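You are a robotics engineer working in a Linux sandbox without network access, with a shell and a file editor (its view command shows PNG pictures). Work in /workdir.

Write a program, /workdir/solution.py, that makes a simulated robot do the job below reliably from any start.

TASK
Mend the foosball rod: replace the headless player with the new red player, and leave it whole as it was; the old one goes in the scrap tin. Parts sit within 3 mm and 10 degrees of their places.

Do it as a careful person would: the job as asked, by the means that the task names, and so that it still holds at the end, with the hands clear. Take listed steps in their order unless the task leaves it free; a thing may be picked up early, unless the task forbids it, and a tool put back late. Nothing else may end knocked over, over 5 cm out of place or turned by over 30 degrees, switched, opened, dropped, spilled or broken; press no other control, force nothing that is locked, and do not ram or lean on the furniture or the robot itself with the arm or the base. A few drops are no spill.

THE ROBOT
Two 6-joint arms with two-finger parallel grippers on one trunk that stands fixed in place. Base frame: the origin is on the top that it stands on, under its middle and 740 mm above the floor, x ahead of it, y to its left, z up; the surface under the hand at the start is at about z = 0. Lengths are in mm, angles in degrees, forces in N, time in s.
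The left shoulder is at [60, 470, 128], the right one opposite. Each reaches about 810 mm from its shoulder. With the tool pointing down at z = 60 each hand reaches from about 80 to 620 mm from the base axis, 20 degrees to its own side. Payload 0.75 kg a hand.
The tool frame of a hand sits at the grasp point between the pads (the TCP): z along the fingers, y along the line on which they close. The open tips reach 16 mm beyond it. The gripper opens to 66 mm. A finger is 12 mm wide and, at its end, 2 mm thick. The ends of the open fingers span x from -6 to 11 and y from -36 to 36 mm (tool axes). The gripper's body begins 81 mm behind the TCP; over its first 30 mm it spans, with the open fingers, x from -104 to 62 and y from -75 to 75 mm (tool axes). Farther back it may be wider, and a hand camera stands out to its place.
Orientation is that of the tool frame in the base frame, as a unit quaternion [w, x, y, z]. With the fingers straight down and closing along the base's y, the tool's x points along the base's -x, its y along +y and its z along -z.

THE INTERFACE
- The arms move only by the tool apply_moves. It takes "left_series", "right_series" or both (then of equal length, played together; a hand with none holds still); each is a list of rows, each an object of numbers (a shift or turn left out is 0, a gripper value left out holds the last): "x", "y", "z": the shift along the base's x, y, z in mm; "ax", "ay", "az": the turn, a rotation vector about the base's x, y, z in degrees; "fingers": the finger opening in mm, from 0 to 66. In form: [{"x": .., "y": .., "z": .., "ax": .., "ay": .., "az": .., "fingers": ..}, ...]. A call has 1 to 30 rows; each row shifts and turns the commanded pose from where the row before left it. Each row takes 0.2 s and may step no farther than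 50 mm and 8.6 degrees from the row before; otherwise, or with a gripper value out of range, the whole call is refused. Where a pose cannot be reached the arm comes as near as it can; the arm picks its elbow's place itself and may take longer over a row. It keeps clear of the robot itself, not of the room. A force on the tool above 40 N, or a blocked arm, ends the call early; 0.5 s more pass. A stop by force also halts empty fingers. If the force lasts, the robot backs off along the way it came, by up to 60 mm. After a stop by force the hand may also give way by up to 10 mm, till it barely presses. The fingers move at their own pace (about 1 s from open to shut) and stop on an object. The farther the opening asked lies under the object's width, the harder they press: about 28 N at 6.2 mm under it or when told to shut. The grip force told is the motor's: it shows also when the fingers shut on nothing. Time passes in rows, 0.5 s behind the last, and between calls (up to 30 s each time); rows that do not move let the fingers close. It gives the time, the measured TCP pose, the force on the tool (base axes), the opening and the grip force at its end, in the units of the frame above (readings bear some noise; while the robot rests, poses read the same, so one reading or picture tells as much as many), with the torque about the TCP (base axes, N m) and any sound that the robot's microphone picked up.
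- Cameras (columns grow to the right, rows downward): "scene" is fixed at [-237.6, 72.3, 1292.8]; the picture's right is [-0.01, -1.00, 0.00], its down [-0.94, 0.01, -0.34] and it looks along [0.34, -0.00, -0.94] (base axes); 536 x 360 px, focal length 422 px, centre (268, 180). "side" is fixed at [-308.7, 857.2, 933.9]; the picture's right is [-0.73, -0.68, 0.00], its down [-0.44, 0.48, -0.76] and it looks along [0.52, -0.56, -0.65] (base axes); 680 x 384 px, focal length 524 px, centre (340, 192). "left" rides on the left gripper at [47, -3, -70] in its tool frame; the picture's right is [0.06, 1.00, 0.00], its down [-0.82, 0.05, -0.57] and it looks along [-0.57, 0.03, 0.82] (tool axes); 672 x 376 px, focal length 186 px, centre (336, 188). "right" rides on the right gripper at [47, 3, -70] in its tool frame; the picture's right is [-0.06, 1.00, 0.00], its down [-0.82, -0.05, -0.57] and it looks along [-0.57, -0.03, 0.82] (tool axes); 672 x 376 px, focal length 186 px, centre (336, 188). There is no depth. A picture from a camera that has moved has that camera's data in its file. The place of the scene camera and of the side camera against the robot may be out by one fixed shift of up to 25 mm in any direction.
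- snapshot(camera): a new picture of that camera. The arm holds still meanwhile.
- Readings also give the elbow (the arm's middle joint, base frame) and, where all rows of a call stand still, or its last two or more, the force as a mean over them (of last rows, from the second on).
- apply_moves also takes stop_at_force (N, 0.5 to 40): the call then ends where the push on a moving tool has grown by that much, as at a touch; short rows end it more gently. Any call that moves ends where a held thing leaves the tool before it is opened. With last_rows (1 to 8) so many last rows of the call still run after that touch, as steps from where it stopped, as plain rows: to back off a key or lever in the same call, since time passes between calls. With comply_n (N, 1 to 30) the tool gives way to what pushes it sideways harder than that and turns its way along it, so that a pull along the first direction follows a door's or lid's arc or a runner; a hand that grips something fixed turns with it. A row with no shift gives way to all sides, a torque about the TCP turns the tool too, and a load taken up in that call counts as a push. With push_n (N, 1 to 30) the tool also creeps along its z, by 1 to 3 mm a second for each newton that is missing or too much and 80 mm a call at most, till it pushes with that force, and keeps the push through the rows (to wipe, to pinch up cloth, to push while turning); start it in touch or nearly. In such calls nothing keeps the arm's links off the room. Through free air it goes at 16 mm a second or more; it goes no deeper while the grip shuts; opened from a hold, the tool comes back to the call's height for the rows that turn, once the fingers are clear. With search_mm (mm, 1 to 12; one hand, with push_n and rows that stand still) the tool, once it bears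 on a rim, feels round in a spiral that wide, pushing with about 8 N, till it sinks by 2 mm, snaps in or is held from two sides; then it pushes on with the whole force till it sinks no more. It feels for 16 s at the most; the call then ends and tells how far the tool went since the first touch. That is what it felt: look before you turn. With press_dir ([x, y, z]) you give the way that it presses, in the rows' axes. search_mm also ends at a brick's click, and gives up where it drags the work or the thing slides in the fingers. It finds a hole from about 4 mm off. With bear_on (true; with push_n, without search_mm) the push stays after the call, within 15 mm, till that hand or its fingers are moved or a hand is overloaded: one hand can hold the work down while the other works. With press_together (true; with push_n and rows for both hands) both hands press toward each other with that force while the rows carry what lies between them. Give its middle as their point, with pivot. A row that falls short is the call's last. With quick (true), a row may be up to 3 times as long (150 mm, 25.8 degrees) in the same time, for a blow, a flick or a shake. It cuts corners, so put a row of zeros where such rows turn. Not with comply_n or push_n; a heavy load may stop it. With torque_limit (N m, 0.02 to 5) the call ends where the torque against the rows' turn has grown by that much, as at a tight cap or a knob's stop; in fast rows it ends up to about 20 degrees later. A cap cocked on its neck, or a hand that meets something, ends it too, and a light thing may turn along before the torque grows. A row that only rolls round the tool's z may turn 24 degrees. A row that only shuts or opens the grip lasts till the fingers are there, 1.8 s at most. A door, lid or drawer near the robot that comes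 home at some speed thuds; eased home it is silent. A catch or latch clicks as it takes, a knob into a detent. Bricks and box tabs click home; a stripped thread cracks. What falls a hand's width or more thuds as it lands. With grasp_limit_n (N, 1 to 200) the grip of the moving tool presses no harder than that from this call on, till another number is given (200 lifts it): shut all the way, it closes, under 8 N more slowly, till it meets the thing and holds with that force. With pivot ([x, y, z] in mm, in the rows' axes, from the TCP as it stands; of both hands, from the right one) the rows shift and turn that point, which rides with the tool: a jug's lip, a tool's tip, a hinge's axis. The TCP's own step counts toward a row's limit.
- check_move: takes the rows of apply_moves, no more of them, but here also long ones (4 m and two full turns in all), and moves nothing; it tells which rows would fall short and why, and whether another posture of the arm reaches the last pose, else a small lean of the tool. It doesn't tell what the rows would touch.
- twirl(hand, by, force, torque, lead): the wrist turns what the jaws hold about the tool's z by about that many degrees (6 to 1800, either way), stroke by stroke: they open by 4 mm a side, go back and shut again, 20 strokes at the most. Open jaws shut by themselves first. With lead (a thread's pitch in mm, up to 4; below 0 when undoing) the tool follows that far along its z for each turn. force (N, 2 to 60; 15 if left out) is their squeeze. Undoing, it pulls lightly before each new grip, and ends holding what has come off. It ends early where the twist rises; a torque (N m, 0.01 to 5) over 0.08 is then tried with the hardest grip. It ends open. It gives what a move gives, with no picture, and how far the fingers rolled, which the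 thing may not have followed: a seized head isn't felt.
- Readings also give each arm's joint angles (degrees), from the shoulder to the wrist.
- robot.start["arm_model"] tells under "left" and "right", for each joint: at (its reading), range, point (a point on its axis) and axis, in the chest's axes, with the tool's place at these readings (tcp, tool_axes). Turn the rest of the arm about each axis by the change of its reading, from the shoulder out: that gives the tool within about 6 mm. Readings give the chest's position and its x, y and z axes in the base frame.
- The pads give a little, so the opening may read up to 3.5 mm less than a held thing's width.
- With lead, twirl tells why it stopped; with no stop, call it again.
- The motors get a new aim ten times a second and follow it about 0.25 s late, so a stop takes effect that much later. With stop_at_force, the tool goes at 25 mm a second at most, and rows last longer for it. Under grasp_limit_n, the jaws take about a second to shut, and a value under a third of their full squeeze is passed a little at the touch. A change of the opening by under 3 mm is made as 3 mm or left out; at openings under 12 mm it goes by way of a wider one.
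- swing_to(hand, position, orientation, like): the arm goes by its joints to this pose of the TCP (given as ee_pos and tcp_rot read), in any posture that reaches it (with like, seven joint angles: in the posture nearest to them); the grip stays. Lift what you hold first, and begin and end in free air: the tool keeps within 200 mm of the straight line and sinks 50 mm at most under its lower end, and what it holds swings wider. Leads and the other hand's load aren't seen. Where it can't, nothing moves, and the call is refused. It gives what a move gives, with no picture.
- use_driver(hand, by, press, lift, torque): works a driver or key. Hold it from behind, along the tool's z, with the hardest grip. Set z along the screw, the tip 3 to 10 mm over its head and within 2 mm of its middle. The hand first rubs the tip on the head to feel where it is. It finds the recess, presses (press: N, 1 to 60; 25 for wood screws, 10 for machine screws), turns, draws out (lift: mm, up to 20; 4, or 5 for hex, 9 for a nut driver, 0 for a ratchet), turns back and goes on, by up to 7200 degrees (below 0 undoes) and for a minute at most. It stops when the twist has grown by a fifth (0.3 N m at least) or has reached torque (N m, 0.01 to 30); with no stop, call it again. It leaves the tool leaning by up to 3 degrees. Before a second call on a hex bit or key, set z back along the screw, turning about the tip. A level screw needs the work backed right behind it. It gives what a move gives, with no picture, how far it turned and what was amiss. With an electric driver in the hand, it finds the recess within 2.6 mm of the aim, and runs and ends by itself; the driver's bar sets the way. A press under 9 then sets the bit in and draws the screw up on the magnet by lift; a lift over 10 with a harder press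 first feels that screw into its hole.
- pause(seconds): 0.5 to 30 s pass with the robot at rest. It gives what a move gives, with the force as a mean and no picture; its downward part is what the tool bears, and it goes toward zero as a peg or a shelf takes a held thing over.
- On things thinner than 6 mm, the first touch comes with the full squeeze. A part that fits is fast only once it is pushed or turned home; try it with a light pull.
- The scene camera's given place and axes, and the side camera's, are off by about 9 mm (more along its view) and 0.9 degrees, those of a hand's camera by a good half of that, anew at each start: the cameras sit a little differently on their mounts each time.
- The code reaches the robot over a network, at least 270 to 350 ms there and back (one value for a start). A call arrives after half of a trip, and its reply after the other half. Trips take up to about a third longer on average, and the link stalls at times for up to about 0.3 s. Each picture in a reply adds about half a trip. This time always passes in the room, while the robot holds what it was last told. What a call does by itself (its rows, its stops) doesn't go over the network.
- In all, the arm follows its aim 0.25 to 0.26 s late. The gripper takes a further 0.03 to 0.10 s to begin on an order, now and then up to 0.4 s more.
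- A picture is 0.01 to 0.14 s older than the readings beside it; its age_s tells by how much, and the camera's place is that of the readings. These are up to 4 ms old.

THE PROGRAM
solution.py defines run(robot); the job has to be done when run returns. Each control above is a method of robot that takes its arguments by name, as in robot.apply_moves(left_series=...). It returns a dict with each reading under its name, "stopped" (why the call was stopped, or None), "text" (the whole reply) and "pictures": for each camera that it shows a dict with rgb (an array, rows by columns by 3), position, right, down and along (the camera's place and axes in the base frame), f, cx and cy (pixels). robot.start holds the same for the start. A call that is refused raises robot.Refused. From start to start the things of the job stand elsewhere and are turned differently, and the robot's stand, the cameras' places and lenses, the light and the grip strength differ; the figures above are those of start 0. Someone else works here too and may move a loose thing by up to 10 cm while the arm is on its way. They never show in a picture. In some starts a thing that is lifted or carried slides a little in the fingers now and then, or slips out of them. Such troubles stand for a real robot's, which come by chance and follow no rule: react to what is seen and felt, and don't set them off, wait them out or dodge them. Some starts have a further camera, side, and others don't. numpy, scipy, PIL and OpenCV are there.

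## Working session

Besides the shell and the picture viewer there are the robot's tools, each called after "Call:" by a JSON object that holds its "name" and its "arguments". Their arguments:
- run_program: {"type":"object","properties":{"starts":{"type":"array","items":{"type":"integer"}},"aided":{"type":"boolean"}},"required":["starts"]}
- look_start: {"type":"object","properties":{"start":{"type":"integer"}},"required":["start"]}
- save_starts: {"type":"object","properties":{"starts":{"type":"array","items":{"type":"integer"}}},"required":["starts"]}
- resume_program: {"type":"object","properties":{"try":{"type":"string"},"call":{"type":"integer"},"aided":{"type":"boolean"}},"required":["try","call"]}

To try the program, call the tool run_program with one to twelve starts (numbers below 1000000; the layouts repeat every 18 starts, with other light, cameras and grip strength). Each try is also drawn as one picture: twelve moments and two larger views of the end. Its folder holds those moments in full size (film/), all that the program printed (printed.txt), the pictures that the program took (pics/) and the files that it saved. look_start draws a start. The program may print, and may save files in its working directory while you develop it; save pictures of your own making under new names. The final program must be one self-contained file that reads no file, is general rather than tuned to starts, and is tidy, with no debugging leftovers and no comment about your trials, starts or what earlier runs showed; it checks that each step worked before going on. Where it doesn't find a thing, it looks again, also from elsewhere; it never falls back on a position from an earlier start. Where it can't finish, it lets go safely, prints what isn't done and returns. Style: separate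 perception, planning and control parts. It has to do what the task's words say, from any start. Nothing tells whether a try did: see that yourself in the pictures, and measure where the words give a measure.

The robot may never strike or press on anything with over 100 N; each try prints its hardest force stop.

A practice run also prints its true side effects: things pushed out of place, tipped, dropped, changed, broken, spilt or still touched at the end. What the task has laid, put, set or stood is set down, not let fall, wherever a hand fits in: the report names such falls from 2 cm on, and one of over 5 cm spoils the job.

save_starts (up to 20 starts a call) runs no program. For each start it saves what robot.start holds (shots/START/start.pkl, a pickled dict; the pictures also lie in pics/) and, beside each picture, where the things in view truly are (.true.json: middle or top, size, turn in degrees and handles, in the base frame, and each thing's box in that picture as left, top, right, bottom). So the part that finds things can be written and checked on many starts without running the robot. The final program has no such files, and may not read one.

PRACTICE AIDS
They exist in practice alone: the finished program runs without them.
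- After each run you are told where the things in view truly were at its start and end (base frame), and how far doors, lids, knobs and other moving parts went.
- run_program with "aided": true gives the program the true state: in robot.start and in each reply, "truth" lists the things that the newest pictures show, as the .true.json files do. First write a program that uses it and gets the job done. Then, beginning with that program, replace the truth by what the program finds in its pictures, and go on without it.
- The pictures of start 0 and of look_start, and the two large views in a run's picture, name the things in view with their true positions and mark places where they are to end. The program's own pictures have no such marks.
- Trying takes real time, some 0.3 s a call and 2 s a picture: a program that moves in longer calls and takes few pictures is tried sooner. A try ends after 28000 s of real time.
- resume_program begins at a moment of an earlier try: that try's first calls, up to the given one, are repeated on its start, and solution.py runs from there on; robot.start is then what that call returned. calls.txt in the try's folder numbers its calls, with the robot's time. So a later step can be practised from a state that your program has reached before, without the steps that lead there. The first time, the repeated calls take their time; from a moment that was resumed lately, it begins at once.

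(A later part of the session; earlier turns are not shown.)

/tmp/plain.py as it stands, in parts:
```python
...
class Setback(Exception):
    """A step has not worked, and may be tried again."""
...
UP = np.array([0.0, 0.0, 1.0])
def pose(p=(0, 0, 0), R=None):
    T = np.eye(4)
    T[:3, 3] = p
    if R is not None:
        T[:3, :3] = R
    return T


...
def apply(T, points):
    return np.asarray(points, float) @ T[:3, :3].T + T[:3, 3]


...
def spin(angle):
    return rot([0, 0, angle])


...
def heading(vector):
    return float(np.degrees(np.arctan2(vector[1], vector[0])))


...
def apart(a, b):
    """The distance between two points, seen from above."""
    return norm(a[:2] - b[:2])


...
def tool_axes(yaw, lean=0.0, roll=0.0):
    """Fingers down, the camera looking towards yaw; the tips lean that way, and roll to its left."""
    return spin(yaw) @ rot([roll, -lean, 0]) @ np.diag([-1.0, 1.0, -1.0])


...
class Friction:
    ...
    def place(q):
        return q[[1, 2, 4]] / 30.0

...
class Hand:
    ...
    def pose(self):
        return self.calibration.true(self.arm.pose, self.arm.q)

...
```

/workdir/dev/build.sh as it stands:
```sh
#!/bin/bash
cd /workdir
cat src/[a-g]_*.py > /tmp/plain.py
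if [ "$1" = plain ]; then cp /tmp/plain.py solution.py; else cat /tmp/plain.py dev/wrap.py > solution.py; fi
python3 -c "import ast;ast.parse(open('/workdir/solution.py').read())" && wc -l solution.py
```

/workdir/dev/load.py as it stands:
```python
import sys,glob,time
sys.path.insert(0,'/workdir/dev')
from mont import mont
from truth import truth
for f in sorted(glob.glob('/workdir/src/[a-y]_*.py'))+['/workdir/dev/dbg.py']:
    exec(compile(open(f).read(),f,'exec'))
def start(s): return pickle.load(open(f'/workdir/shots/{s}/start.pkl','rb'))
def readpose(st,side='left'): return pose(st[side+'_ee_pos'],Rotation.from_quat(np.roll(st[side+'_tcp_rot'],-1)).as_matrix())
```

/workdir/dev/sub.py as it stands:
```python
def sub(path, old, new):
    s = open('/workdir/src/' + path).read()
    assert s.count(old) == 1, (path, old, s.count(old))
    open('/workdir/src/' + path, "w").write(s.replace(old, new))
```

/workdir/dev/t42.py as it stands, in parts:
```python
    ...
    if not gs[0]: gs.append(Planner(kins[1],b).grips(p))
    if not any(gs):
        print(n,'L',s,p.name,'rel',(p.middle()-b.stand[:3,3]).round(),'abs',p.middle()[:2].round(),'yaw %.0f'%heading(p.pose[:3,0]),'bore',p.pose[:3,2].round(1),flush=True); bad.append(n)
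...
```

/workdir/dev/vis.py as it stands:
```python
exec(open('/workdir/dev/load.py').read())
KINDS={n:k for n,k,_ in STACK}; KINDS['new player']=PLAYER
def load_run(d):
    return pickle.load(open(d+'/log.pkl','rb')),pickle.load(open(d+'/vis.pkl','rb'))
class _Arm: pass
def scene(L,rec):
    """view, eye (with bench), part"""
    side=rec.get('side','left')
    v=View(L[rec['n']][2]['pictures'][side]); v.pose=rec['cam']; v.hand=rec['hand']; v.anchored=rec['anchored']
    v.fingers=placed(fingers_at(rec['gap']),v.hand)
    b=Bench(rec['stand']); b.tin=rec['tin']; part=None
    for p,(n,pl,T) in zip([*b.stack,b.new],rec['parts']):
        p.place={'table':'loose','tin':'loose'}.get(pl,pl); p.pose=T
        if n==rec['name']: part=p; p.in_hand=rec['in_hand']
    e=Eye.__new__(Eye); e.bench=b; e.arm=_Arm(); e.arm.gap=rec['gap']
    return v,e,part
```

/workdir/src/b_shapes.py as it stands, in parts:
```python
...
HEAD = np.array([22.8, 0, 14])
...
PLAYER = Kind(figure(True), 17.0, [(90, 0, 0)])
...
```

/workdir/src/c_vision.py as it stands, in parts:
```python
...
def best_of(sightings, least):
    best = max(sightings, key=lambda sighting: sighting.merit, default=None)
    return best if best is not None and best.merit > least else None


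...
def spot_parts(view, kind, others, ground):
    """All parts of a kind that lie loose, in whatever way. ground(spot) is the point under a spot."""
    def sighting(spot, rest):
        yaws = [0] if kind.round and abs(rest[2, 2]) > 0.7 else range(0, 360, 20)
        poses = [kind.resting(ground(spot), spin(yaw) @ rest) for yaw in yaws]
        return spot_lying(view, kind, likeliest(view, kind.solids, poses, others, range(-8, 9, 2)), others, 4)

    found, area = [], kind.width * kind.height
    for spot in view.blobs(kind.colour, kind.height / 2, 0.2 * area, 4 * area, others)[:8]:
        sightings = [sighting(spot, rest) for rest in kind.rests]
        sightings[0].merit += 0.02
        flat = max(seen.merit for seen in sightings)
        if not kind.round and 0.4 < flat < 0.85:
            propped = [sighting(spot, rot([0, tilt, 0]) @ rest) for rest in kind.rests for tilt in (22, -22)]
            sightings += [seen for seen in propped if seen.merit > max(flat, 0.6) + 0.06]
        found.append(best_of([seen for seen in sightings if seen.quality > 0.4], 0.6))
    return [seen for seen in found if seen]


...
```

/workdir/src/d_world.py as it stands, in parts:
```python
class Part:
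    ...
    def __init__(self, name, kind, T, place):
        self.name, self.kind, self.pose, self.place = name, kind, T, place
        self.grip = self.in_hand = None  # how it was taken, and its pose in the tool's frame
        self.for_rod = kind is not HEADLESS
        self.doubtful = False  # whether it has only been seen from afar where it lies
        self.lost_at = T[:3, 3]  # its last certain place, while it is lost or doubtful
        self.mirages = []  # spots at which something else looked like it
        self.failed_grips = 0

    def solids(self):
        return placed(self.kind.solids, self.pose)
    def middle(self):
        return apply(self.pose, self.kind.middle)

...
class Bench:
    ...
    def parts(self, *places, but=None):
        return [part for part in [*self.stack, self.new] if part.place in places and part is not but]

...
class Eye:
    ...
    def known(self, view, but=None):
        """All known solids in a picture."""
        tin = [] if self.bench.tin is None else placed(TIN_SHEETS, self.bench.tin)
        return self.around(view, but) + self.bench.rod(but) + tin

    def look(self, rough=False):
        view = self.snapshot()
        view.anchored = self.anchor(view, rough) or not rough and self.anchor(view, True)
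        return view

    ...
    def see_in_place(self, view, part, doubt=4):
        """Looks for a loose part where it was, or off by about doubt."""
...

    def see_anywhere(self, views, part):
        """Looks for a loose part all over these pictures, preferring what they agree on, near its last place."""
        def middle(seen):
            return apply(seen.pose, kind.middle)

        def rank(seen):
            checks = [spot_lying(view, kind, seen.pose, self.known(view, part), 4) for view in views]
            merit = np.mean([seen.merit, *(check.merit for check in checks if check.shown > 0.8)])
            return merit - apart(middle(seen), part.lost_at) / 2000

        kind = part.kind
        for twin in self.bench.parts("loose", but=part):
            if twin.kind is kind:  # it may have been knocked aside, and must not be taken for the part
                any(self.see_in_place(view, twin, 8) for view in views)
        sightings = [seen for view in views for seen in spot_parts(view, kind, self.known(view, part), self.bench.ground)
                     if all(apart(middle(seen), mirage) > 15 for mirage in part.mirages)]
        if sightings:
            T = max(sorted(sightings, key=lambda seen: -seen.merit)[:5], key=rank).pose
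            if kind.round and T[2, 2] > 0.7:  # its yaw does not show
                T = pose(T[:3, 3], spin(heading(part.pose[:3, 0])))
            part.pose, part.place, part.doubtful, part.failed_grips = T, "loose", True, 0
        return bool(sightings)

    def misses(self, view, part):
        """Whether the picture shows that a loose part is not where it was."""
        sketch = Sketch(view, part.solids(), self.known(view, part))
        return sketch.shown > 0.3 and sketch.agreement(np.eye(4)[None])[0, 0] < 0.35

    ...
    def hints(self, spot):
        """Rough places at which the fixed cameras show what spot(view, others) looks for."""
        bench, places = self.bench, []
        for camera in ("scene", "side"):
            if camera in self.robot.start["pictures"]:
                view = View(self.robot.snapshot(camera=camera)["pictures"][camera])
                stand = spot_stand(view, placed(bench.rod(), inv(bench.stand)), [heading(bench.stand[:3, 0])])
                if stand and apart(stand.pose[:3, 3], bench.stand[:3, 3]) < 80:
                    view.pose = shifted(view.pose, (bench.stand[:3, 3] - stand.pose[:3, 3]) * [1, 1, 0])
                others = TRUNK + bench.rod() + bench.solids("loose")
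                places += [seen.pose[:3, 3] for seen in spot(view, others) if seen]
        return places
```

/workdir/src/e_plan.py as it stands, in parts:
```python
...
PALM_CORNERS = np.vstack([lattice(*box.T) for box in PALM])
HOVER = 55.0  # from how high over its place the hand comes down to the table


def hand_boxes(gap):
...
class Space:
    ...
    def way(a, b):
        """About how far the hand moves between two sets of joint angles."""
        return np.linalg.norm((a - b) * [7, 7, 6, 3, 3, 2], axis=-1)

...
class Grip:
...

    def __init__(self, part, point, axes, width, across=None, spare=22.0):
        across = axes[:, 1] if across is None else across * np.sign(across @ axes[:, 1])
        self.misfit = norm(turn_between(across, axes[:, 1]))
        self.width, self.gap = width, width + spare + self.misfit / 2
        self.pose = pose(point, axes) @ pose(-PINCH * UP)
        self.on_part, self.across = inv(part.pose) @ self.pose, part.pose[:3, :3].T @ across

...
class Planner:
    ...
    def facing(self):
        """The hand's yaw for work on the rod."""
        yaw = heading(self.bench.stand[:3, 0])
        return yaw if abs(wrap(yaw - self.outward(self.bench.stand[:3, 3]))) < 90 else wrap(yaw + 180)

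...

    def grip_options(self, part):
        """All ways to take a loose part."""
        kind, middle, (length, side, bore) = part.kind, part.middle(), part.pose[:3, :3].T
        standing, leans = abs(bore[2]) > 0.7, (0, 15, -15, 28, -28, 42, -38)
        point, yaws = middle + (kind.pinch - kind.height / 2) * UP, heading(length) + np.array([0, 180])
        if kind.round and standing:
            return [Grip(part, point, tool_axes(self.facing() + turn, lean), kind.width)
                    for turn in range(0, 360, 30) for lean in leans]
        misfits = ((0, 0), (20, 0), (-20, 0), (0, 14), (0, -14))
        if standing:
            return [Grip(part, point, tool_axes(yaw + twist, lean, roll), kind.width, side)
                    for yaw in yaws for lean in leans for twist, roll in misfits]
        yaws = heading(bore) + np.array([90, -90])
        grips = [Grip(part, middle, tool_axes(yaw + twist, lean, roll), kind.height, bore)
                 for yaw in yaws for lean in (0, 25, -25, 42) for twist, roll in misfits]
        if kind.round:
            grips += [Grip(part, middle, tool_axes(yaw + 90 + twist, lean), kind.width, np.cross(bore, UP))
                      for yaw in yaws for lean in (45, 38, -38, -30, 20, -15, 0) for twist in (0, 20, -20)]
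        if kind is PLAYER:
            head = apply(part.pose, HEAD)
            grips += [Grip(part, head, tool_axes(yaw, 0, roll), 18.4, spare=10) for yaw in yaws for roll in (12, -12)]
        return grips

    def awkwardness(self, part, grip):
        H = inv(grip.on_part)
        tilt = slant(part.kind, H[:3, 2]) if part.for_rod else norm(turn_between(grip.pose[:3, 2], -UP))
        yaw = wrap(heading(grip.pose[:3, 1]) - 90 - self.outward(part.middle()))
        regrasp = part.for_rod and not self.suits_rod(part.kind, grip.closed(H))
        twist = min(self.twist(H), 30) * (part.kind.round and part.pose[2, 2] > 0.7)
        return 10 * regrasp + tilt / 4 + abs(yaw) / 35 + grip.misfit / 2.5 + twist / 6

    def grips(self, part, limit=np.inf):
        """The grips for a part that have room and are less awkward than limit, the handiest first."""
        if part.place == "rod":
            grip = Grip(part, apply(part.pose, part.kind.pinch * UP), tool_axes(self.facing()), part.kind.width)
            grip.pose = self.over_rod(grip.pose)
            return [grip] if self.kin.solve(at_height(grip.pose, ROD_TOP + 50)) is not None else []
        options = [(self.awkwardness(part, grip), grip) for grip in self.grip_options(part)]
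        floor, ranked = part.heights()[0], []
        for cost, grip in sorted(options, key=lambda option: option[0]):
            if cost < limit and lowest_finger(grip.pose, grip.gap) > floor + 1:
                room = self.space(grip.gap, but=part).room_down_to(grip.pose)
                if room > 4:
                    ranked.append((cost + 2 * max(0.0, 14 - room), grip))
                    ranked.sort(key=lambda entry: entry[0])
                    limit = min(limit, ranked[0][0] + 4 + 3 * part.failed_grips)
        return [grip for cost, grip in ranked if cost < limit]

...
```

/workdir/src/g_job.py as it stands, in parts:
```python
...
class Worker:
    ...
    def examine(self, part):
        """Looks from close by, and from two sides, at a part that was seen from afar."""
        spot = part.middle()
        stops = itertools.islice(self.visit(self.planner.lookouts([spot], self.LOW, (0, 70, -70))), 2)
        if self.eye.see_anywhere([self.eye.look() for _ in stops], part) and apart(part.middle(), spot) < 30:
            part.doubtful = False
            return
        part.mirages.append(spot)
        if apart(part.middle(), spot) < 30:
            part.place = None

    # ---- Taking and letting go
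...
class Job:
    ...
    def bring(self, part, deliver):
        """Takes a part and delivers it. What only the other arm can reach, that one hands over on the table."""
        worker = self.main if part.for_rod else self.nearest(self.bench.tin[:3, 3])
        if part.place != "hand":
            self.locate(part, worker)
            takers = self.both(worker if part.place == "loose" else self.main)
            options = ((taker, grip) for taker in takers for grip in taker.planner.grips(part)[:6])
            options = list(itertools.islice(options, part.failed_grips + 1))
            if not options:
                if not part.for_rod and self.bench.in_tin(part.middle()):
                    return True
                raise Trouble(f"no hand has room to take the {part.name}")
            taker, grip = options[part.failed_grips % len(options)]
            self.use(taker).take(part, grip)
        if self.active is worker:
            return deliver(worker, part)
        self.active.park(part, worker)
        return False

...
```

```bash
cd /workdir; export OMP_NUM_THREADS=1 OPENBLAS_NUM_THREADS=1; python3 - <<'E'
exec(open('dev/sub.py').read())
s=open('src/e_plan.py').read()
a=s.index("    def grip_options(self, part):"); b=s.index("    def awkwardness")
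s=s[:a]+'''    def grip_options(self, part, spare):
        """All ways to take a loose part, with the fingers opened so much wider than it."""
        kind, middle, (length, side, bore) = part.kind, part.middle(), part.pose[:3, :3].T
        grip, point = partial(Grip, part, spare=spare), middle + (kind.pinch - kind.height / 2) * UP
        leans, misfits = (0, 15, -15, 28, -28, 42, -38), ((0, 0), (20, 0), (-20, 0), (0, 14), (0, -14))
        if abs(bore[2]) > 0.7 and kind.round:
            return [grip(point, tool_axes(self.facing() + turn, lean), kind.width)
                    for turn in range(0, 360, 30) for lean in leans]
        if abs(bore[2]) > 0.7:
            return [grip(point, tool_axes(heading(length) + turn + twist, lean, roll), kind.width, side)
                    for turn in (0, 180) for lean in leans for twist, roll in misfits]
        yaws = heading(bore) + np.array([90, -90])
        grips = [grip(middle, tool_axes(yaw + twist, lean, roll), kind.height, bore)
                 for yaw in yaws for lean in (0, 25, -25, 42) for twist, roll in misfits]
        if kind.round:
            grips += [grip(middle, tool_axes(yaw + 90 + twist, lean), kind.width, np.cross(bore, UP))
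                      for yaw in yaws for lean in (45, 38, -38, -30, 20, -15, 0) for twist in (0, 20, -20)]
        if kind is PLAYER:
            head = apply(part.pose, HEAD)
            grips += [grip(head, tool_axes(yaw, 0, roll), 18.4, spare=10) for yaw in yaws for roll in (12, -12)]
        return grips

'''+s[b:]
open('src/e_plan.py','w').write(s)
sub("e_plan.py","def grips(self, part, limit=np.inf):","def grips(self, part, limit=np.inf, spare=SPARE):")
sub("e_plan.py","self.grip_options(part)]","self.grip_options(part, spare)]")
sub("e_plan.py","across=None, spare=22.0):","across=None, spare=SPARE):")
sub("e_plan.py","HOVER = 55.0  # from how high over its place the hand comes down to the table\n","HOVER = 55.0  # from how high over its place the hand comes down to the table\nSPARE = 22.0  # how much wider than a part the fingers open, where there is room\n")
sub("g_job.py","""            options = ((taker, grip) for taker in takers for grip in taker.planner.grips(part)[:6])
""","""            options = ((taker, grip) for spare in (SPARE, SPARE / 2) for taker in takers
                       for grip in taker.planner.grips(part, spare=spare)[:6])
""")
E
sed -i 's/    if not any(gs):/    if not any(gs): gs=[Planner(kk,b).grips(p,spare=11) for kk in kins]\n    if not any(gs):/' dev/t42.py; timeout 550 python3 dev/t42.py 1 150;  timeout 550 python3 dev/t42.py 2 300
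```

```text
8 L 16 headless player rel [ 27. -98.  14.] abs [217.  52.] yaw 77 bore [ 0. -0. -1.]
30 L 8 upper spacer rel [ 40. -40.  16.] abs [280. 160.] yaw -56 bore [ 0.6 -0.8  0. ]
56 L 10 upper spacer rel [-56. -68.   9.] abs [84. 32.] yaw -52 bore [ 0.6 -0.8  0. ]
86 L 0 upper spacer rel [-40. -57.  16.] abs [100.  43.] yaw 106 bore [-0.3  1.   0. ]
120 L 12 end cap rel [-49. -80.  10.] abs [91. 20.] yaw -49 bore [ 0.7 -0.8  0. ]
125 L 6 end cap rel [-40.  27.  18.] abs [200. 227.] yaw 109 bore [-0.3  0.9  0. ]
6 of 150 48s 8 30 56 86 120 125
12 L 17 upper buffer rel [ 42. -28.  14.] abs [282. 172.] yaw -78 bore [0. 0. 1.]
56 L 14 end cap rel [ 1. 44. 20.] abs [241. 244.] yaw 85 bore [-0.1 -0.8 -0.6]
58 L 0 upper spacer rel [-19. -45.  20.] abs [121.  55.] yaw 73 bore [0. 0. 1.]
64 L 10 headless player rel [-71. -44.   9.] abs [69. 56.] yaw -89 bore [ 1.  0. -0.]
71 L 11 end cap rel [-43.  25.  18.] abs [197. 225.] yaw -154 bore [-0.9 -0.4  0. ]
92 L 17 headless player rel [-84. 187.  14.] abs [156. 387.] yaw 145 bore [ 0.  0. -1.]
128 L 3 end cap rel [-77. -64.  10.] abs [63. 36.] yaw -147 bore [-0.8 -0.5  0. ]
153 L 8 upper buffer rel [-38.  19.  14.] abs [202. 219.] yaw -79 bore [0. 0. 1.]
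165 L 0 upper buffer rel [-43. -77.   7.] abs [97. 23.] yaw 156 bore [0. 0. 1.]
169 L 12 upper spacer rel [-92. -60.  13.] abs [48. 40.] yaw 33 bore [0. 0. 1.]
181 L 8 headless player rel [ 47. -81.   9.] abs [287. 119.] yaw 21 bore [-0.4  0.9 -0. ]
187 L 2 headless player rel [-73.   5.   9.] abs [167. 105.] yaw -96 bore [-1.   0.1  0. ]
188 L 9 top player rel [-163.  -97.   14.] abs [77.  3.] yaw -92 bore [0. 0. 1.]
197 L 7 top player rel [-176.  133.    9.] abs [ 64. 333.] yaw -148 bore [-0.5  0.9  0. ]
215 L 7 upper buffer rel [-44. -28.  14.] abs [196. 172.] yaw -30 bore [0. 0. 1.]
258 L 3 top player rel [72. 19. 14.] abs [212. 119.] yaw -82 bore [-0. -0. -1.]
292 L 4 end cap rel [18. 57. 18.] abs [258. 207.] yaw 6 bore [-0. -0. -1.]
17 of 300 89s 12 56 58 64 71 92 128 153 165 169 181 187 188 197 215 258 292
```

```bash
cd /workdir; export OMP_NUM_THREADS=1 OPENBLAS_NUM_THREADS=1; python3 - <<'E'
exec(open('dev/sub.py').read())
sub("e_plan.py","if room > 4:","if room > spare / 6:")
E
cat dev/t39.py; python3 dev/t39.py 025_start1000:273,278,280,284; cat dev/ov.py; grep -n -i "cap" runs/025_start1000/*.txt | tail -5 | cut -c1-300
```

```text
exec(open('/workdir/dev/vis.py').read())
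_sl=spot_lying; H=[]
def spot_lying(*a):
    s=_sl(*a); H.append(s); return s
ims=[]
for a in sys.argv[1:]:
    d,ns=a.split(':'); L,V=load_run(glob.glob('runs/'+d)[0])
    for rec in V:
        if rec['what']=='see_anywhere' and str(rec['n']) in ns.split(','):
            v,e,p=scene(L,rec); H.clear(); S=spot_parts(v,p.kind,e.known(v,p),e.bench.ground)
            print(d,rec['n'],p.name)
            for s in H:
                if s.merit>0.55: print('   ','*' if s in S else ' ',apply(s.pose,p.kind.middle),'bore',s.pose[:3,2],'yaw %.0f q%.2f sc%.2f body%.2f m%.2f'%(heading(s.pose[:3,0]),s.quality,s.score,s.body,s.merit))
025_start1000 273 end cap
    * [147.92  14.65  10.97] bore [-0.  0.  1.] yaw 0 q0.90 sc0.89 body0.95 m0.92
      [146.83  12.14  10.04] bore [-0.39 -0.92 -0.  ] yaw 62 q0.86 sc0.94 body0.98 m0.91
      [146.02   6.71  12.44] bore [-0.57 -0.51 -0.64] yaw 42 q0.68 sc0.91 body0.94 m0.83
      [146.43  11.92  11.09] bore [ 0. -0. -1.] yaw 180 q0.80 sc0.87 body0.92 m0.85
025_start1000 278 end cap
    * [  58.73 -292.34   11.19] bore [-0.  0.  1.] yaw 0 q0.53 sc0.71 body0.99 m0.67
      [  58.67 -290.73   10.55] bore [-0.02  1.   -0.  ] yaw -84 q0.50 sc0.69 body1.00 m0.63
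      [  60.   -288.87   13.2 ] bore [ 0.2   0.74 -0.64] yaw -105 q0.47 sc0.72 body0.99 m0.64
      [  59.44 -290.14   11.14] bore [-0.  0. -1.] yaw 180 q0.46 sc0.70 body0.96 m0.62
    * [144.18   7.78  11.65] bore [0. 0. 1.] yaw 0 q0.96 sc0.90 body0.99 m0.94
      [144.52   7.12  10.15] bore [-0.08  1.   -0.  ] yaw -167 q0.76 sc0.91 body0.94 m0.86
      [144.62   7.24  12.6 ] bore [-0.07  0.76 -0.64] yaw -85 q0.73 sc0.84 body0.88 m0.81
      [144.03   8.65  11.49] bore [ 0.  0. -1.] yaw -180 q0.72 sc0.88 body0.96 m0.82
025_start1000 284 end cap
    * [  58.51 -291.22   11.24] bore [0. 0. 1.] yaw -0 q0.47 sc0.71 body0.98 m0.65
      [  58.66 -289.33   10.59] bore [ 0.19  0.98 -0.  ] yaw -157 q0.53 sc0.70 body0.99 m0.64
      [  59.41 -287.3    13.05] bore [ 0.21  0.74 -0.64] yaw -106 q0.49 sc0.71 body0.99 m0.63
      [  59.15 -289.08   10.93] bore [-0. -0. -1.] yaw -180 q0.50 sc0.70 body0.96 m0.64
    * [144.25   8.33  11.82] bore [-0. -0.  1.] yaw -0 q0.96 sc0.87 body0.99 m0.92
      [144.49   9.24  10.09] bore [-0.12  0.99  0.  ] yaw 111 q0.83 sc0.94 body0.96 m0.91
      [144.07   8.99  12.36] bore [-0.14  0.75 -0.64] yaw -79 q0.79 sc0.93 body0.93 m0.88
      [144.12   9.05  11.66] bore [-0. -0. -1.] yaw 180 q0.73 sc0.86 body0.95 m0.82
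"""python3 dev/ov.py cols RUN:n[:box]... overlays of the recorded 'after' pose -> pics/m.png"""
exec(open('/workdir/dev/vis.py').read())
ims=[];cache={}
for a in sys.argv[2:]:
    d,n=a.split(':'); d=glob.glob('/workdir/runs/'+d)[0]
    L,V=cache.setdefault(d,None) or load_run(d); cache[d]=(L,V)
    rec=[r for r in V if r['n']==int(n) and r['name']][-1]; v,e,p=scene(L,rec)
    c=v.project(apply(rec['after'],p.kind.middle)); r=max(28,int(v.focal*(32 if p.kind.round else 70)/v.inward(apply(rec['after'],p.kind.middle))[2]))
    box=np.clip(np.r_[c-r,c+r],0,[672,376]*2).astype(int)
    raw=draw(v,[VICE[-1]],box=box,size=300,k=150/r); im=draw(v,placed(p.kind.solids,rec['after']),e.known(v,p),box=box,k=150/r)
    cv2.putText(im,a[-8:],(4,16),0,.55,(0,255,0),2); ims+=[raw,im]
mont(ims,int(sys.argv[1]),'/workdir/pics/m.png')
runs/025_start1000/trace.txt:536:[364  822.8 c  167] examine> ==== left end cap loose [143.9   8.2   0.8] yaw -117.2 tilt 0.0
runs/025_start1000/trace.txt:540:[366  826.0 c  169] take> ==== left end cap loose [144.1   8.3   0.6] yaw -117.2 tilt 0.0 grip [141.4   6.8  22.2] y30 l15 r0 gap 43
runs/025_start1000/trace.txt:546:[370  838.8 c  171] find> ==== left end cap None [144.1   8.3   0.6] yaw -117.2 tilt 0.0
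runs/025_start1000/trace.txt:550:[372  845.0 c  174] examine> ==== left end cap loose [144.5   8.5   0.7] yaw -117.2 tilt 0.0
runs/025_start1000/trace.txt:554:[374  848.8 c  176] take> ==== left end cap loose [144.4   8.3   0.6] yaw -117.2 tilt 0.0 grip [141.7   6.7  22.2] y30 l15 r0 gap 43
```

```bash
cd /workdir; export OMP_NUM_THREADS=1 OPENBLAS_NUM_THREADS=1; sed -n 380,430p runs/025_start1000/trace.txt | cut -c1-200; python3 dev/ov.py 4 025_start1000:273 025_start1000:278 025_start1000:279 025_start1000:280
```

```text
[275  546.9 c   82] see_anywhere< False [148.6  15.7  -0.4] yaw -65.2 tilt 0.0 q 0.17 sc 0.17 body 0.30 shown 1.00
[276  553.6 c   82] travel< goal [ 290.1 -470.1  323. ] y0 l0 r0 miss [ 1.2 -0.2  0.7] rot [-0.2 -0.1  0.2] F [-8.6  0.7 -9.2] gap 66.0
[276  553.6 c   82] examine> ==== left end cap loose [148.6  15.7  -0.4] yaw -65.2 tilt 0.0
[277  560.6 c   84] travel< goal [142.8  45.1 230. ] y-79 l0 r0 miss [-1.6  0.5 -1.7] rot [-0.2 -0.2  0.2] F [ 0.3 -1.1  5.4] gap 65.7
[278  560.6 c   84] anchor< True [-0.2 -0.4 -0.7  0.1 -0.   0. ] q 0.81 n 274
[278  560.6 c   86] see_anywhere< True [144.3   7.7   0.5] yaw -65.2 tilt 0.0 q 0.25 sc 0.19 body 0.19 shown 1.00
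[278  560.6 c   86] take> ==== left end cap loose [144.3   7.7   0.5] yaw -65.2 tilt 0.0 grip [141.7   6.1  22.1] y30 l15 r0 gap 43
[279  576.2 c   93] travel< goal [130.4  -0.3  70.5] y30 l15 r0 miss [-2.8 -0.9 -1.2] rot [ 0.5 -0.7  0. ] F [  2.3 -19.6  -1.3] gap 42.6
[280  576.2 c   94] see_in_place< False [144.3   7.7   0.5] yaw -65.2 tilt 0.0 q 0.39 sc 0.67 body 0.81 shown 1.00
[280  576.2 c   94] take! Setback it is not where it was
[280  576.2 c   94] recover> ==== left
[282  579.7 c   94] fingers< 42.7 -> 42.6 at [127.6  -0.7  69.6] F [  0.7 -16.   -2.3]
[282  579.7 c   94] find> ==== left end cap None [144.3   7.7   0.5] yaw -65.2 tilt 0.0
[283  585.5 c   94] travel< goal [139.   37.2 220. ] y-80 l0 r0 miss [-3.3 -1.5  0.2] rot [-0.6  0.6 -0.2] F [  2.7 -19.1   6. ] gap 65.7
[284  585.5 c   95] anchor< True [ 0.3  0.  -0.3  0.   0.   0. ] q 0.74 n 304
[284  585.5 c   95] see_anywhere< True [144.2   8.2   0.8] yaw -65.2 tilt 0.0 q 0.63 sc 0.57 body 0.63 shown 1.00
[284  585.5 c   95] examine> ==== left end cap loose [144.2   8.2   0.8] yaw -65.2 tilt 0.0
[285  588.3 c   96] travel< goal [138.8  37.7 230. ] y-80 l0 r0 miss [-1.1 -1.7 -1.8] rot [-0.1  0.2 -0.1] F [-2.8 16.1 -7.6] gap 65.7
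[286  588.3 c   96] anchor< True [-0.   0.  -0.1  0.   0.   0. ] q 0.79 n 321
[286  588.3 c   97] see_anywhere< True [144.4   8.5   0.7] yaw -65.2 tilt 0.0 q 0.01 sc 0.18 body 0.18 shown 1.00
[286  588.3 c   97] take> ==== left end cap loose [144.4   8.5   0.7] yaw -65.2 tilt 0.0 grip [141.7   7.   22.3] y30 l15 r0 gap 43
[287  596.8 c   98] travel< goal [130.5   0.6  70.5] y30 l15 r0 miss [-1.2  0.1  0.2] rot [-0.  -0.4  0.1] F [  2.4 -18.5  -2.9] gap 42.6
[288  596.8 c   98] see_in_place< False [144.4   8.5   0.7] yaw -65.2 tilt 0.0 q 0.40 sc 0.68 body 0.80 shown 1.00
[288  596.8 c   98] take! Setback it is not where it was
[288  596.8 c   98] recover> ==== left
[290  600.4 c   98] fingers< 42.7 -> 42.6 at [129.1   1.1  71.2] F [  1.8 -15.4  -2.8]
[290  600.4 c   98] find> ==== left end cap None [144.4   8.5   0.7] yaw -65.2 tilt 0.0
[291  606.5 c   99] travel< goal [139.  38. 220.] y-80 l0 r0 miss [-1.8  0.5  1.1] rot [-0.3  0.2  0.2] F [  3.9 -18.3   5.1] gap 65.7
[292  606.5 c   99] anchor< True [ 0.1 -0.  -0.1  0.   0.   0. ] q 0.74 n 303
[292  606.5 c  100] see_anywhere< True [144.3   8.5   0.7] yaw -65.2 tilt 0.0 q 0.25 sc 0.16 body 0.20 shown 1.00
[292  606.5 c  100] examine> ==== left end cap loose [144.3   8.5   0.7] yaw -65.2 tilt 0.0
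[293  609.6 c  100] travel< goal [138.9  38.  230. ] y-80 l0 r0 miss [-1.2  0.5 -0.1] rot [-0.   0.2 -0.1] F [-3.  16.  -7.3] gap 65.7
[294  609.6 c  101] anchor< True [ 0. -0.  0.  0. -0. -0.] q 0.79 n 318
[294  609.6 c  101] see_anywhere< True [144.2   8.4   0.6] yaw -65.2 tilt 0.0 q 0.27 sc 0.20 body 0.20 shown 1.00
[294  609.6 c  102] take> ==== left end cap loose [144.2   8.4   0.6] yaw -65.2 tilt 0.0 grip [141.5   6.8  22.2] y30 l15 r0 gap 43
[295  619.1 c  103] travel< goal [130.2   0.4  70.5] y30 l15 r0 miss [-2.1  1.4 -1.2] rot [ 0.3 -0.1 -0.2] F [  1.5 -19.7  -1. ] gap 42.6
[296  619.1 c  103] see_in_place< False [144.2   8.4   0.6] yaw -65.2 tilt 0.0 q 0.36 sc 0.71 body 0.85 shown 1.00
[296  619.1 c  103] take! Setback it is not where it was
[296  619.1 c  103] recover> ==== left
[298  622.5 c  103] fingers< 42.7 -> 42.6 at [127.8   2.6  70.1] F [  1.3 -16.6  -2.3]
[298  622.5 c  103] find> ==== left end cap None [144.2   8.4   0.6] yaw -65.2 tilt 0.0
[299  627.8 c  104] travel< goal [138.8  37.9 220. ] y-80 l0 r0 miss [-3.6 -0.5  0.1] rot [-0.2  0.3 -0.5] F [  3.2 -18.6   6.2] gap 65.7
[300  627.8 c  104] anchor< True [-0.  -0.   0.1  0.   0.  -0. ] q 0.74 n 303
[300  627.8 c  105] see_anywhere< True [144.6   8.6   0.6] yaw -65.2 tilt 0.0 q 0.19 sc 0.19 body 0.19 shown 1.00
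[300  627.8 c  105] examine> ==== left end cap loose [144.6   8.6   0.6] yaw -65.2 tilt 0.0
[301  630.9 c  105] travel< goal [139.2  38.1 230. ] y-80 l0 r0 miss [-1.6  0.1  0.2] rot [ 0.1  0.2 -0.1] F [-2.8 12.7 -5.3] gap 65.7
[302  630.9 c  105] anchor< True [ 0.  0. -0.  0.  0.  0.] q 0.82 n 317
[302  630.9 c  106] see_anywhere< True [144.4   8.    0.7] yaw -65.2 tilt 0.0 q 0.02 sc 0.20 body 0.21 shown 1.00
[302  630.9 c  106] take> ==== left end cap loose [144.4   8.    0.7] yaw -65.2 tilt 0.0 grip [141.7   6.5  22.3] y30 l15 r0 gap 43
[303  641.1 c  108] travel< goal [130.5   0.1  70.5] y30 l15 r0 miss [ 0.1  0.4 -1.1] rot [ 0.2 -0.4  0.1] F [  2.4 -19.8  -2.1] gap 42.6
[304  641.1 c  109] see_in_place< False [144.4   8.    0.7] yaw -65.2 tilt 0.0 q 0.41 sc 0.70 body 0.84 shown 1.00Traceback (most recent call last):
  File "/workdir/dev/ov.py", line 7, in <module>
    rec=[r for r in V if r['n']==int(n) and r['name']][-1]; v,e,p=scene(L,rec)
        ~~~~~~~~~~~~~~~~~~~~~~~~~~~~~~~~~~~~~~~~~~~~~~^^^^
IndexError: list index out of range
```

View /workdir/pics/m.png

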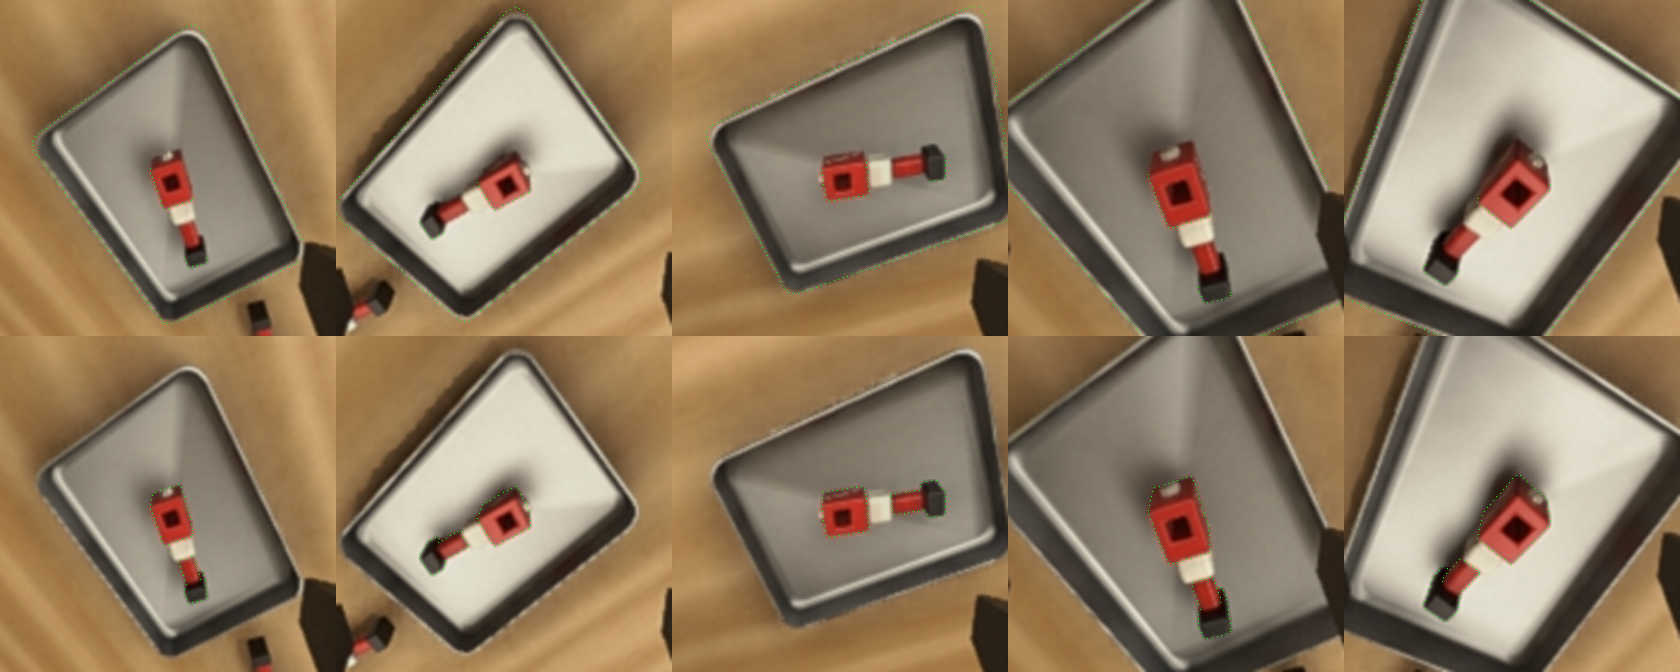

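```bash
cd /workdir; export OMP_NUM_THREADS=1 OPENBLAS_NUM_THREADS=1; cat > dev/t44.py <<'E'
exec(open('/workdir/dev/vis.py').read())
L,V=load_run('runs/025_start1000')
recs={r['n']:r for r in V if r['name']}
_sl=spot_lying; H=[]
def spot_lying(*a):
    s=_sl(*a); H.append(s); return s
vs={n:scene(L,recs[n]) for n in (273,278,280)}
for n,(v,e,p) in vs.items():
    H.clear(); spot_parts(v,p.kind,e.known(v,p),e.bench.ground)
    for s in list(H):
        if s.merit>.6 and apart(apply(s.pose,p.kind.middle),np.array([144,8]))<20:
            print(n,apply(s.pose,p.kind.middle),s.pose[:3,2],'m%.2f'%s.merit,[ '%.2f'%_sl(w,p.kind,s.pose,e.known(w,p),4).merit for w,_,_ in vs.values()])
E
python3 dev/t44.py; python3 dev/ov.py 6 025_start1000:273 025_start1000:278 025_start1000:280
```

```text
273 [147.92  14.65  10.97] [-0.  0.  1.] m0.92 ['0.86', '0.91', '0.58']
273 [146.83  12.14  10.04] [-0.39 -0.92 -0.  ] m0.91 ['0.92', '0.80', '0.66']
273 [146.02   6.71  12.44] [-0.57 -0.51 -0.64] m0.83 ['0.87', '0.65', '0.54']
273 [146.43  11.92  11.09] [ 0. -0. -1.] m0.85 ['0.83', '0.80', '0.54']
278 [144.31   7.69  11.62] [ 0. -0.  1.] m0.95 ['0.88', '0.92', '0.58']
278 [144.56   7.29  10.17] [-0.07  1.    0.  ] m0.84 ['0.83', '0.83', '0.64']
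278 [144.5    7.21  12.56] [-0.08  0.76 -0.64] m0.79 ['0.84', '0.81', '0.81']
278 [144.12   8.41  11.47] [ 0.  0. -1.] m0.81 ['0.84', '0.81', '0.54']
280 [144.84   5.9   10.9 ] [0. 0. 1.] m0.60 ['0.89', '0.93', '0.57']
280 [144.27   9.11  11.22] [-0.79  0.61 -0.  ] m0.81 ['0.80', '0.75', '0.82']
280 [144.27  10.26  11.85] [-0.1   0.76 -0.64] m0.78 ['0.83', '0.83', '0.82']
```

View /workdir/pics/m.png

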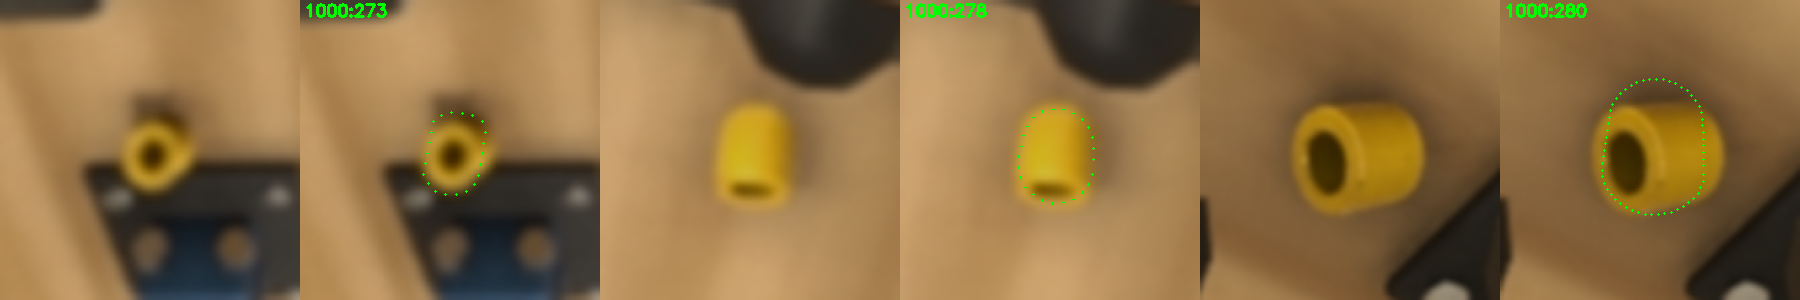

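```bash
cd /workdir; export OMP_NUM_THREADS=1 OPENBLAS_NUM_THREADS=1; python3 - <<'E'
exec(open('dev/sub.py').read())
sub("c_vision.py",'''    """All parts of a kind that lie loose, in whatever way. ground(spot) is the point under a spot."""''',
'''    """Where and how parts of a kind may lie loose, the likeliest first. ground(spot) is the point under a spot."""''')
sub("c_vision.py",'''        found.append(best_of([seen for seen in sightings if seen.quality > 0.4], 0.6))
    return [seen for seen in found if seen]
''','''        found += [seen for seen in sightings if seen.quality > 0.4 and seen.merit > 0.6]
    return sorted(found, key=lambda seen: -seen.merit)
''')
s=open('src/d_world.py').read()
a=s.index("    def see_anywhere"); b=s.index("    def misses")
s=s[:a]+'''    def see_anywhere(self, views, part, pool=np.mean):
        """Looks for a loose part all over these pictures, preferring what they agree on, near its last place."""
        def middle(seen):
            return apply(seen.pose, kind.middle)

        def rank(seen):
            checks = [spot_lying(view, kind, seen.pose, self.known(view, part), 4) for view in views]
            merit = pool([seen.merit, *(check.merit for check in checks if check.shown > 0.8)])
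            return merit - apart(middle(seen), part.lost_at) / 2000

        kind, ground = part.kind, self.bench.ground
        for twin in self.bench.parts("loose", but=part):
            if twin.kind is kind:  # it may have been knocked aside, and must not be taken for the part
                any(self.see_in_place(view, twin, 8) for view in views)
        sightings = [seen for view in views for seen in spot_parts(view, kind, self.known(view, part), ground)
                     if all(apart(middle(seen), mirage) > 15 for mirage in part.mirages)]
        if sightings:
            T = max(sorted(sightings, key=lambda seen: -seen.merit)[:12], key=rank).pose
            if kind.round and T[2, 2] > 0.7:  # its yaw does not show
                T = pose(T[:3, 3], spin(heading(part.pose[:3, 0])))
            part.pose, part.place, part.doubtful, part.failed_grips = T, "loose", True, 0
        return bool(sightings)

'''+s[b:]
open('src/d_world.py','w').write(s)
sub("d_world.py",'''                places += [seen.pose[:3, 3] for seen in spot(view, others) if seen]
''','''                for seen in filter(None, spot(view, others)):
                    if all(apart(seen.pose[:3, 3], place) > 40 for place in places):
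                        places.append(seen.pose[:3, 3])
''')
sub("d_world.py",'''        self.failed_grips = 0

''','''        self.glimpses = []  # close pictures that did not show it as it was thought to lie
        self.failed_grips = 0

''')
sub("g_job.py",'''        if self.eye.see_anywhere([self.eye.look() for _ in stops], part) and apart(part.middle(), spot) < 30:
''','''        views, part.glimpses = [self.eye.look() for _ in stops] + part.glimpses, []
        if self.eye.see_anywhere(views, part, pool=min) and apart(part.middle(), spot) < 30:
''')
sub("g_job.py",'''                part.place = None
                raise Setback("it is not where it was")''','''                part.place, part.glimpses = None, [view]
                raise Setback("it is not where it was")''')
E
cat > dev/t41.py <<'E'
exec(open('/workdir/dev/vis.py').read())
L,V=load_run('runs/025_start1000')
recs={r['n']:r for r in V if r['name']}
for ns in ((278,280),(284,288,273),(278,273)):
    vs=[scene(L,recs[n]) for n in ns]; v,e,p=vs[0]; p.lost_at=np.array([180,116,270.]); t=time.time()
    print(ns,e.see_anywhere([x[0] for x in vs],p,min),p.middle(),p.pose[:3,2],time.time()-t)
E
python3 dev/t41.py; cat dev/spies.py | head -80
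```

```text
(278, 280) True [144.37   9.21  11.17] [-0.79  0.62  0.  ] 4.503166437149048
(284, 288, 273) True [144.22   9.16  12.55] [-0.11  0.76 -0.64] 5.825417995452881
(278, 273) True [147.92  14.65  10.93] [ 0. -0.  1.] 5.515302658081055
for _n in ("take", "park", "scrap", "fit", "find", "examine", "press_home", "thread"):
    _spy(Worker, _n, lambda s, part, *a, **k: f"==== {s.arm.side} {part.name} {part.place} {_P(part.pose)}" + (f" grip {_G(a[0].pose)} gap {a[0].gap:.0f}" if a and isinstance(a[0], Grip) else ""))
_spy(Worker, "recover", lambda s: f"==== {s.arm.side}")
_spy(Worker, "find_stand", lambda s, *a, **k: f"==== {s.arm.side}", lambda s, r, *a, **k: f"mountq {s.eye.mount_merit:.2f}")
def _G(T):
    yaw = wrap(heading(T[:3, 1]) - 90)
    z = spin(-yaw) @ T[:3, 2]
    return f"{T[:3, 3]} y{yaw:.0f} l{np.degrees(np.arctan2(z[0], -z[2])):.0f} r{np.degrees(np.arcsin(z[1])):.0f}"
_spy(Job, "survey", None, lambda s, r: f"stand {_P(s.bench.stand)} tin {_P(s.bench.tin)} new {_P(s.bench.new.pose)}")
_spy(Hand, "move", None, lambda s, r, goal, *a, **k: f"goal {goal[:3,3]} miss {s.miss(goal)} rot {step_between(goal, s.pose())[3:]} F {s.arm.force} gap {s.arm.gap:.1f}")
_spy(Hand, "travel", None, lambda s, r, goal, *a, **k: f"goal {_G(goal)} miss {s.miss(goal)} rot {step_between(goal, s.pose())[3:]} F {s.arm.force} gap {s.arm.gap:.1f}")
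_spy(Hand, "fingers", None, lambda s, r, gap, *a, **k: f"{gap} -> {s.arm.gap:.1f} at {s.pose()[:3,3]} F {s.arm.force}")
_spy(Hand, "press", None, lambda s, r, top, *a, **k: f"miss {s.miss(top)} aim-pose {s.arm.aim[:3,3]-s.arm.pose[:3,3]} F {s.arm.force} sounds {s.arm.sounds}")
_spy(Eye, "see_held", None, lambda s, r, view, part, *a, **k: f"{r} in_hand {part.in_hand[:3,3]} slant {slant(part.kind, part.in_hand[:3,2]):.1f} pose {_P(part.pose)} {_STATE.get('seen')}")
for _n in ("see_on_rod", "see_in_place", "see_anywhere"):
    _spy(Eye, _n, None, lambda s, r, view, part, *a, **k: f"{r} {_P(part.pose)} {_STATE.get('seen')}")
_spy(Eye, "misses", None, lambda s, r, *a, **k: f"{r}")
_spy(Eye, "see_tin_in_place", None, lambda s, r, *a, **k: f"{r} {_P(s.bench.tin)} {_STATE.get('seen')}")
_spy(Eye, "sees_bare", None, lambda s, r, *a, **k: f"{r}")
_spy(Eye, "meet_stand", None, lambda s, r, *a, **k: f"{r} {_STATE.get('seen')}")
_spy(Eye, "hints", None, lambda s, r, *a, **k: f"{r}")
_spy(Eye, "see_tin", None, lambda s, r, *a, **k: f"{r} {_P(s.bench.tin) if r else ''} {_STATE.get('seen')}")
_anchor = Eye.anchor
def _anchor2(s, view, rough):
    before = view.hand
    _STATE["fit"] = None
    r = _anchor(s, view, rough)
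    if _STATE["fit"]:
        _trace("anchor<", r, step_between(before, view.hand), _STATE["fit"])
    return r
Eye.anchor = _anchor2
_sinit = Sighting.__init__
def _sinit2(s, *a, **k):
    _sinit(s, *a, **k)
    _STATE["seen"] = f"q {s.quality:.2f} sc {s.score:.2f} body {s.body:.2f} shown {s.shown:.2f}"
Sighting.__init__ = _sinit2
_finit = Fit.__init__
def _finit2(s, *a, **k):
    _finit(s, *a, **k)
    _STATE["fit"] = f"q {s.quality:.2f} n {s.count}"
Fit.__init__ = _finit2
_VIS = []
def _keep(name):
    inner = getattr(Eye, name)
    def outer(s, view, part=None, *a, **k):
        v = view[-1] if isinstance(view, list) else view
        rec = dict(n=_STATE["n"], what=name, side=s.arm.side, cam=v.pose.copy(), hand=v.hand.copy(), gap=v.reading[2],
                   stand=s.bench.stand.copy(), tin=s.bench.tin, anchored=v.anchored, name=None,
                   parts=[(p.name, p.place, p.pose.copy()) for p in [*s.bench.stack, s.bench.new]])
        if part is not None:
            rec.update(name=part.name, before=part.pose.copy(), in_hand=None if part.in_hand is None else part.in_hand.copy())
        r = inner(s, view, part, *a, **k) if part is not None else inner(s, view)
        rec.update(ok=r, after=part.pose.copy() if part is not None else s.bench.tin)
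        _VIS.append(rec)
        return r
    setattr(Eye, name, outer)
for _n in ("see_held", "see_on_rod", "see_in_place", "see_anywhere", "see_tin", "see_tin_in_place"):
    _keep(_n)
import os as _os
if _os.path.exists("/workdir/dev/extra.py") and not _STATE.get("noextra"):
    exec(open("/workdir/dev/extra.py").read())
```

```bash
cd /workdir; dev/build.sh
```

```text
2118 solution.py
```

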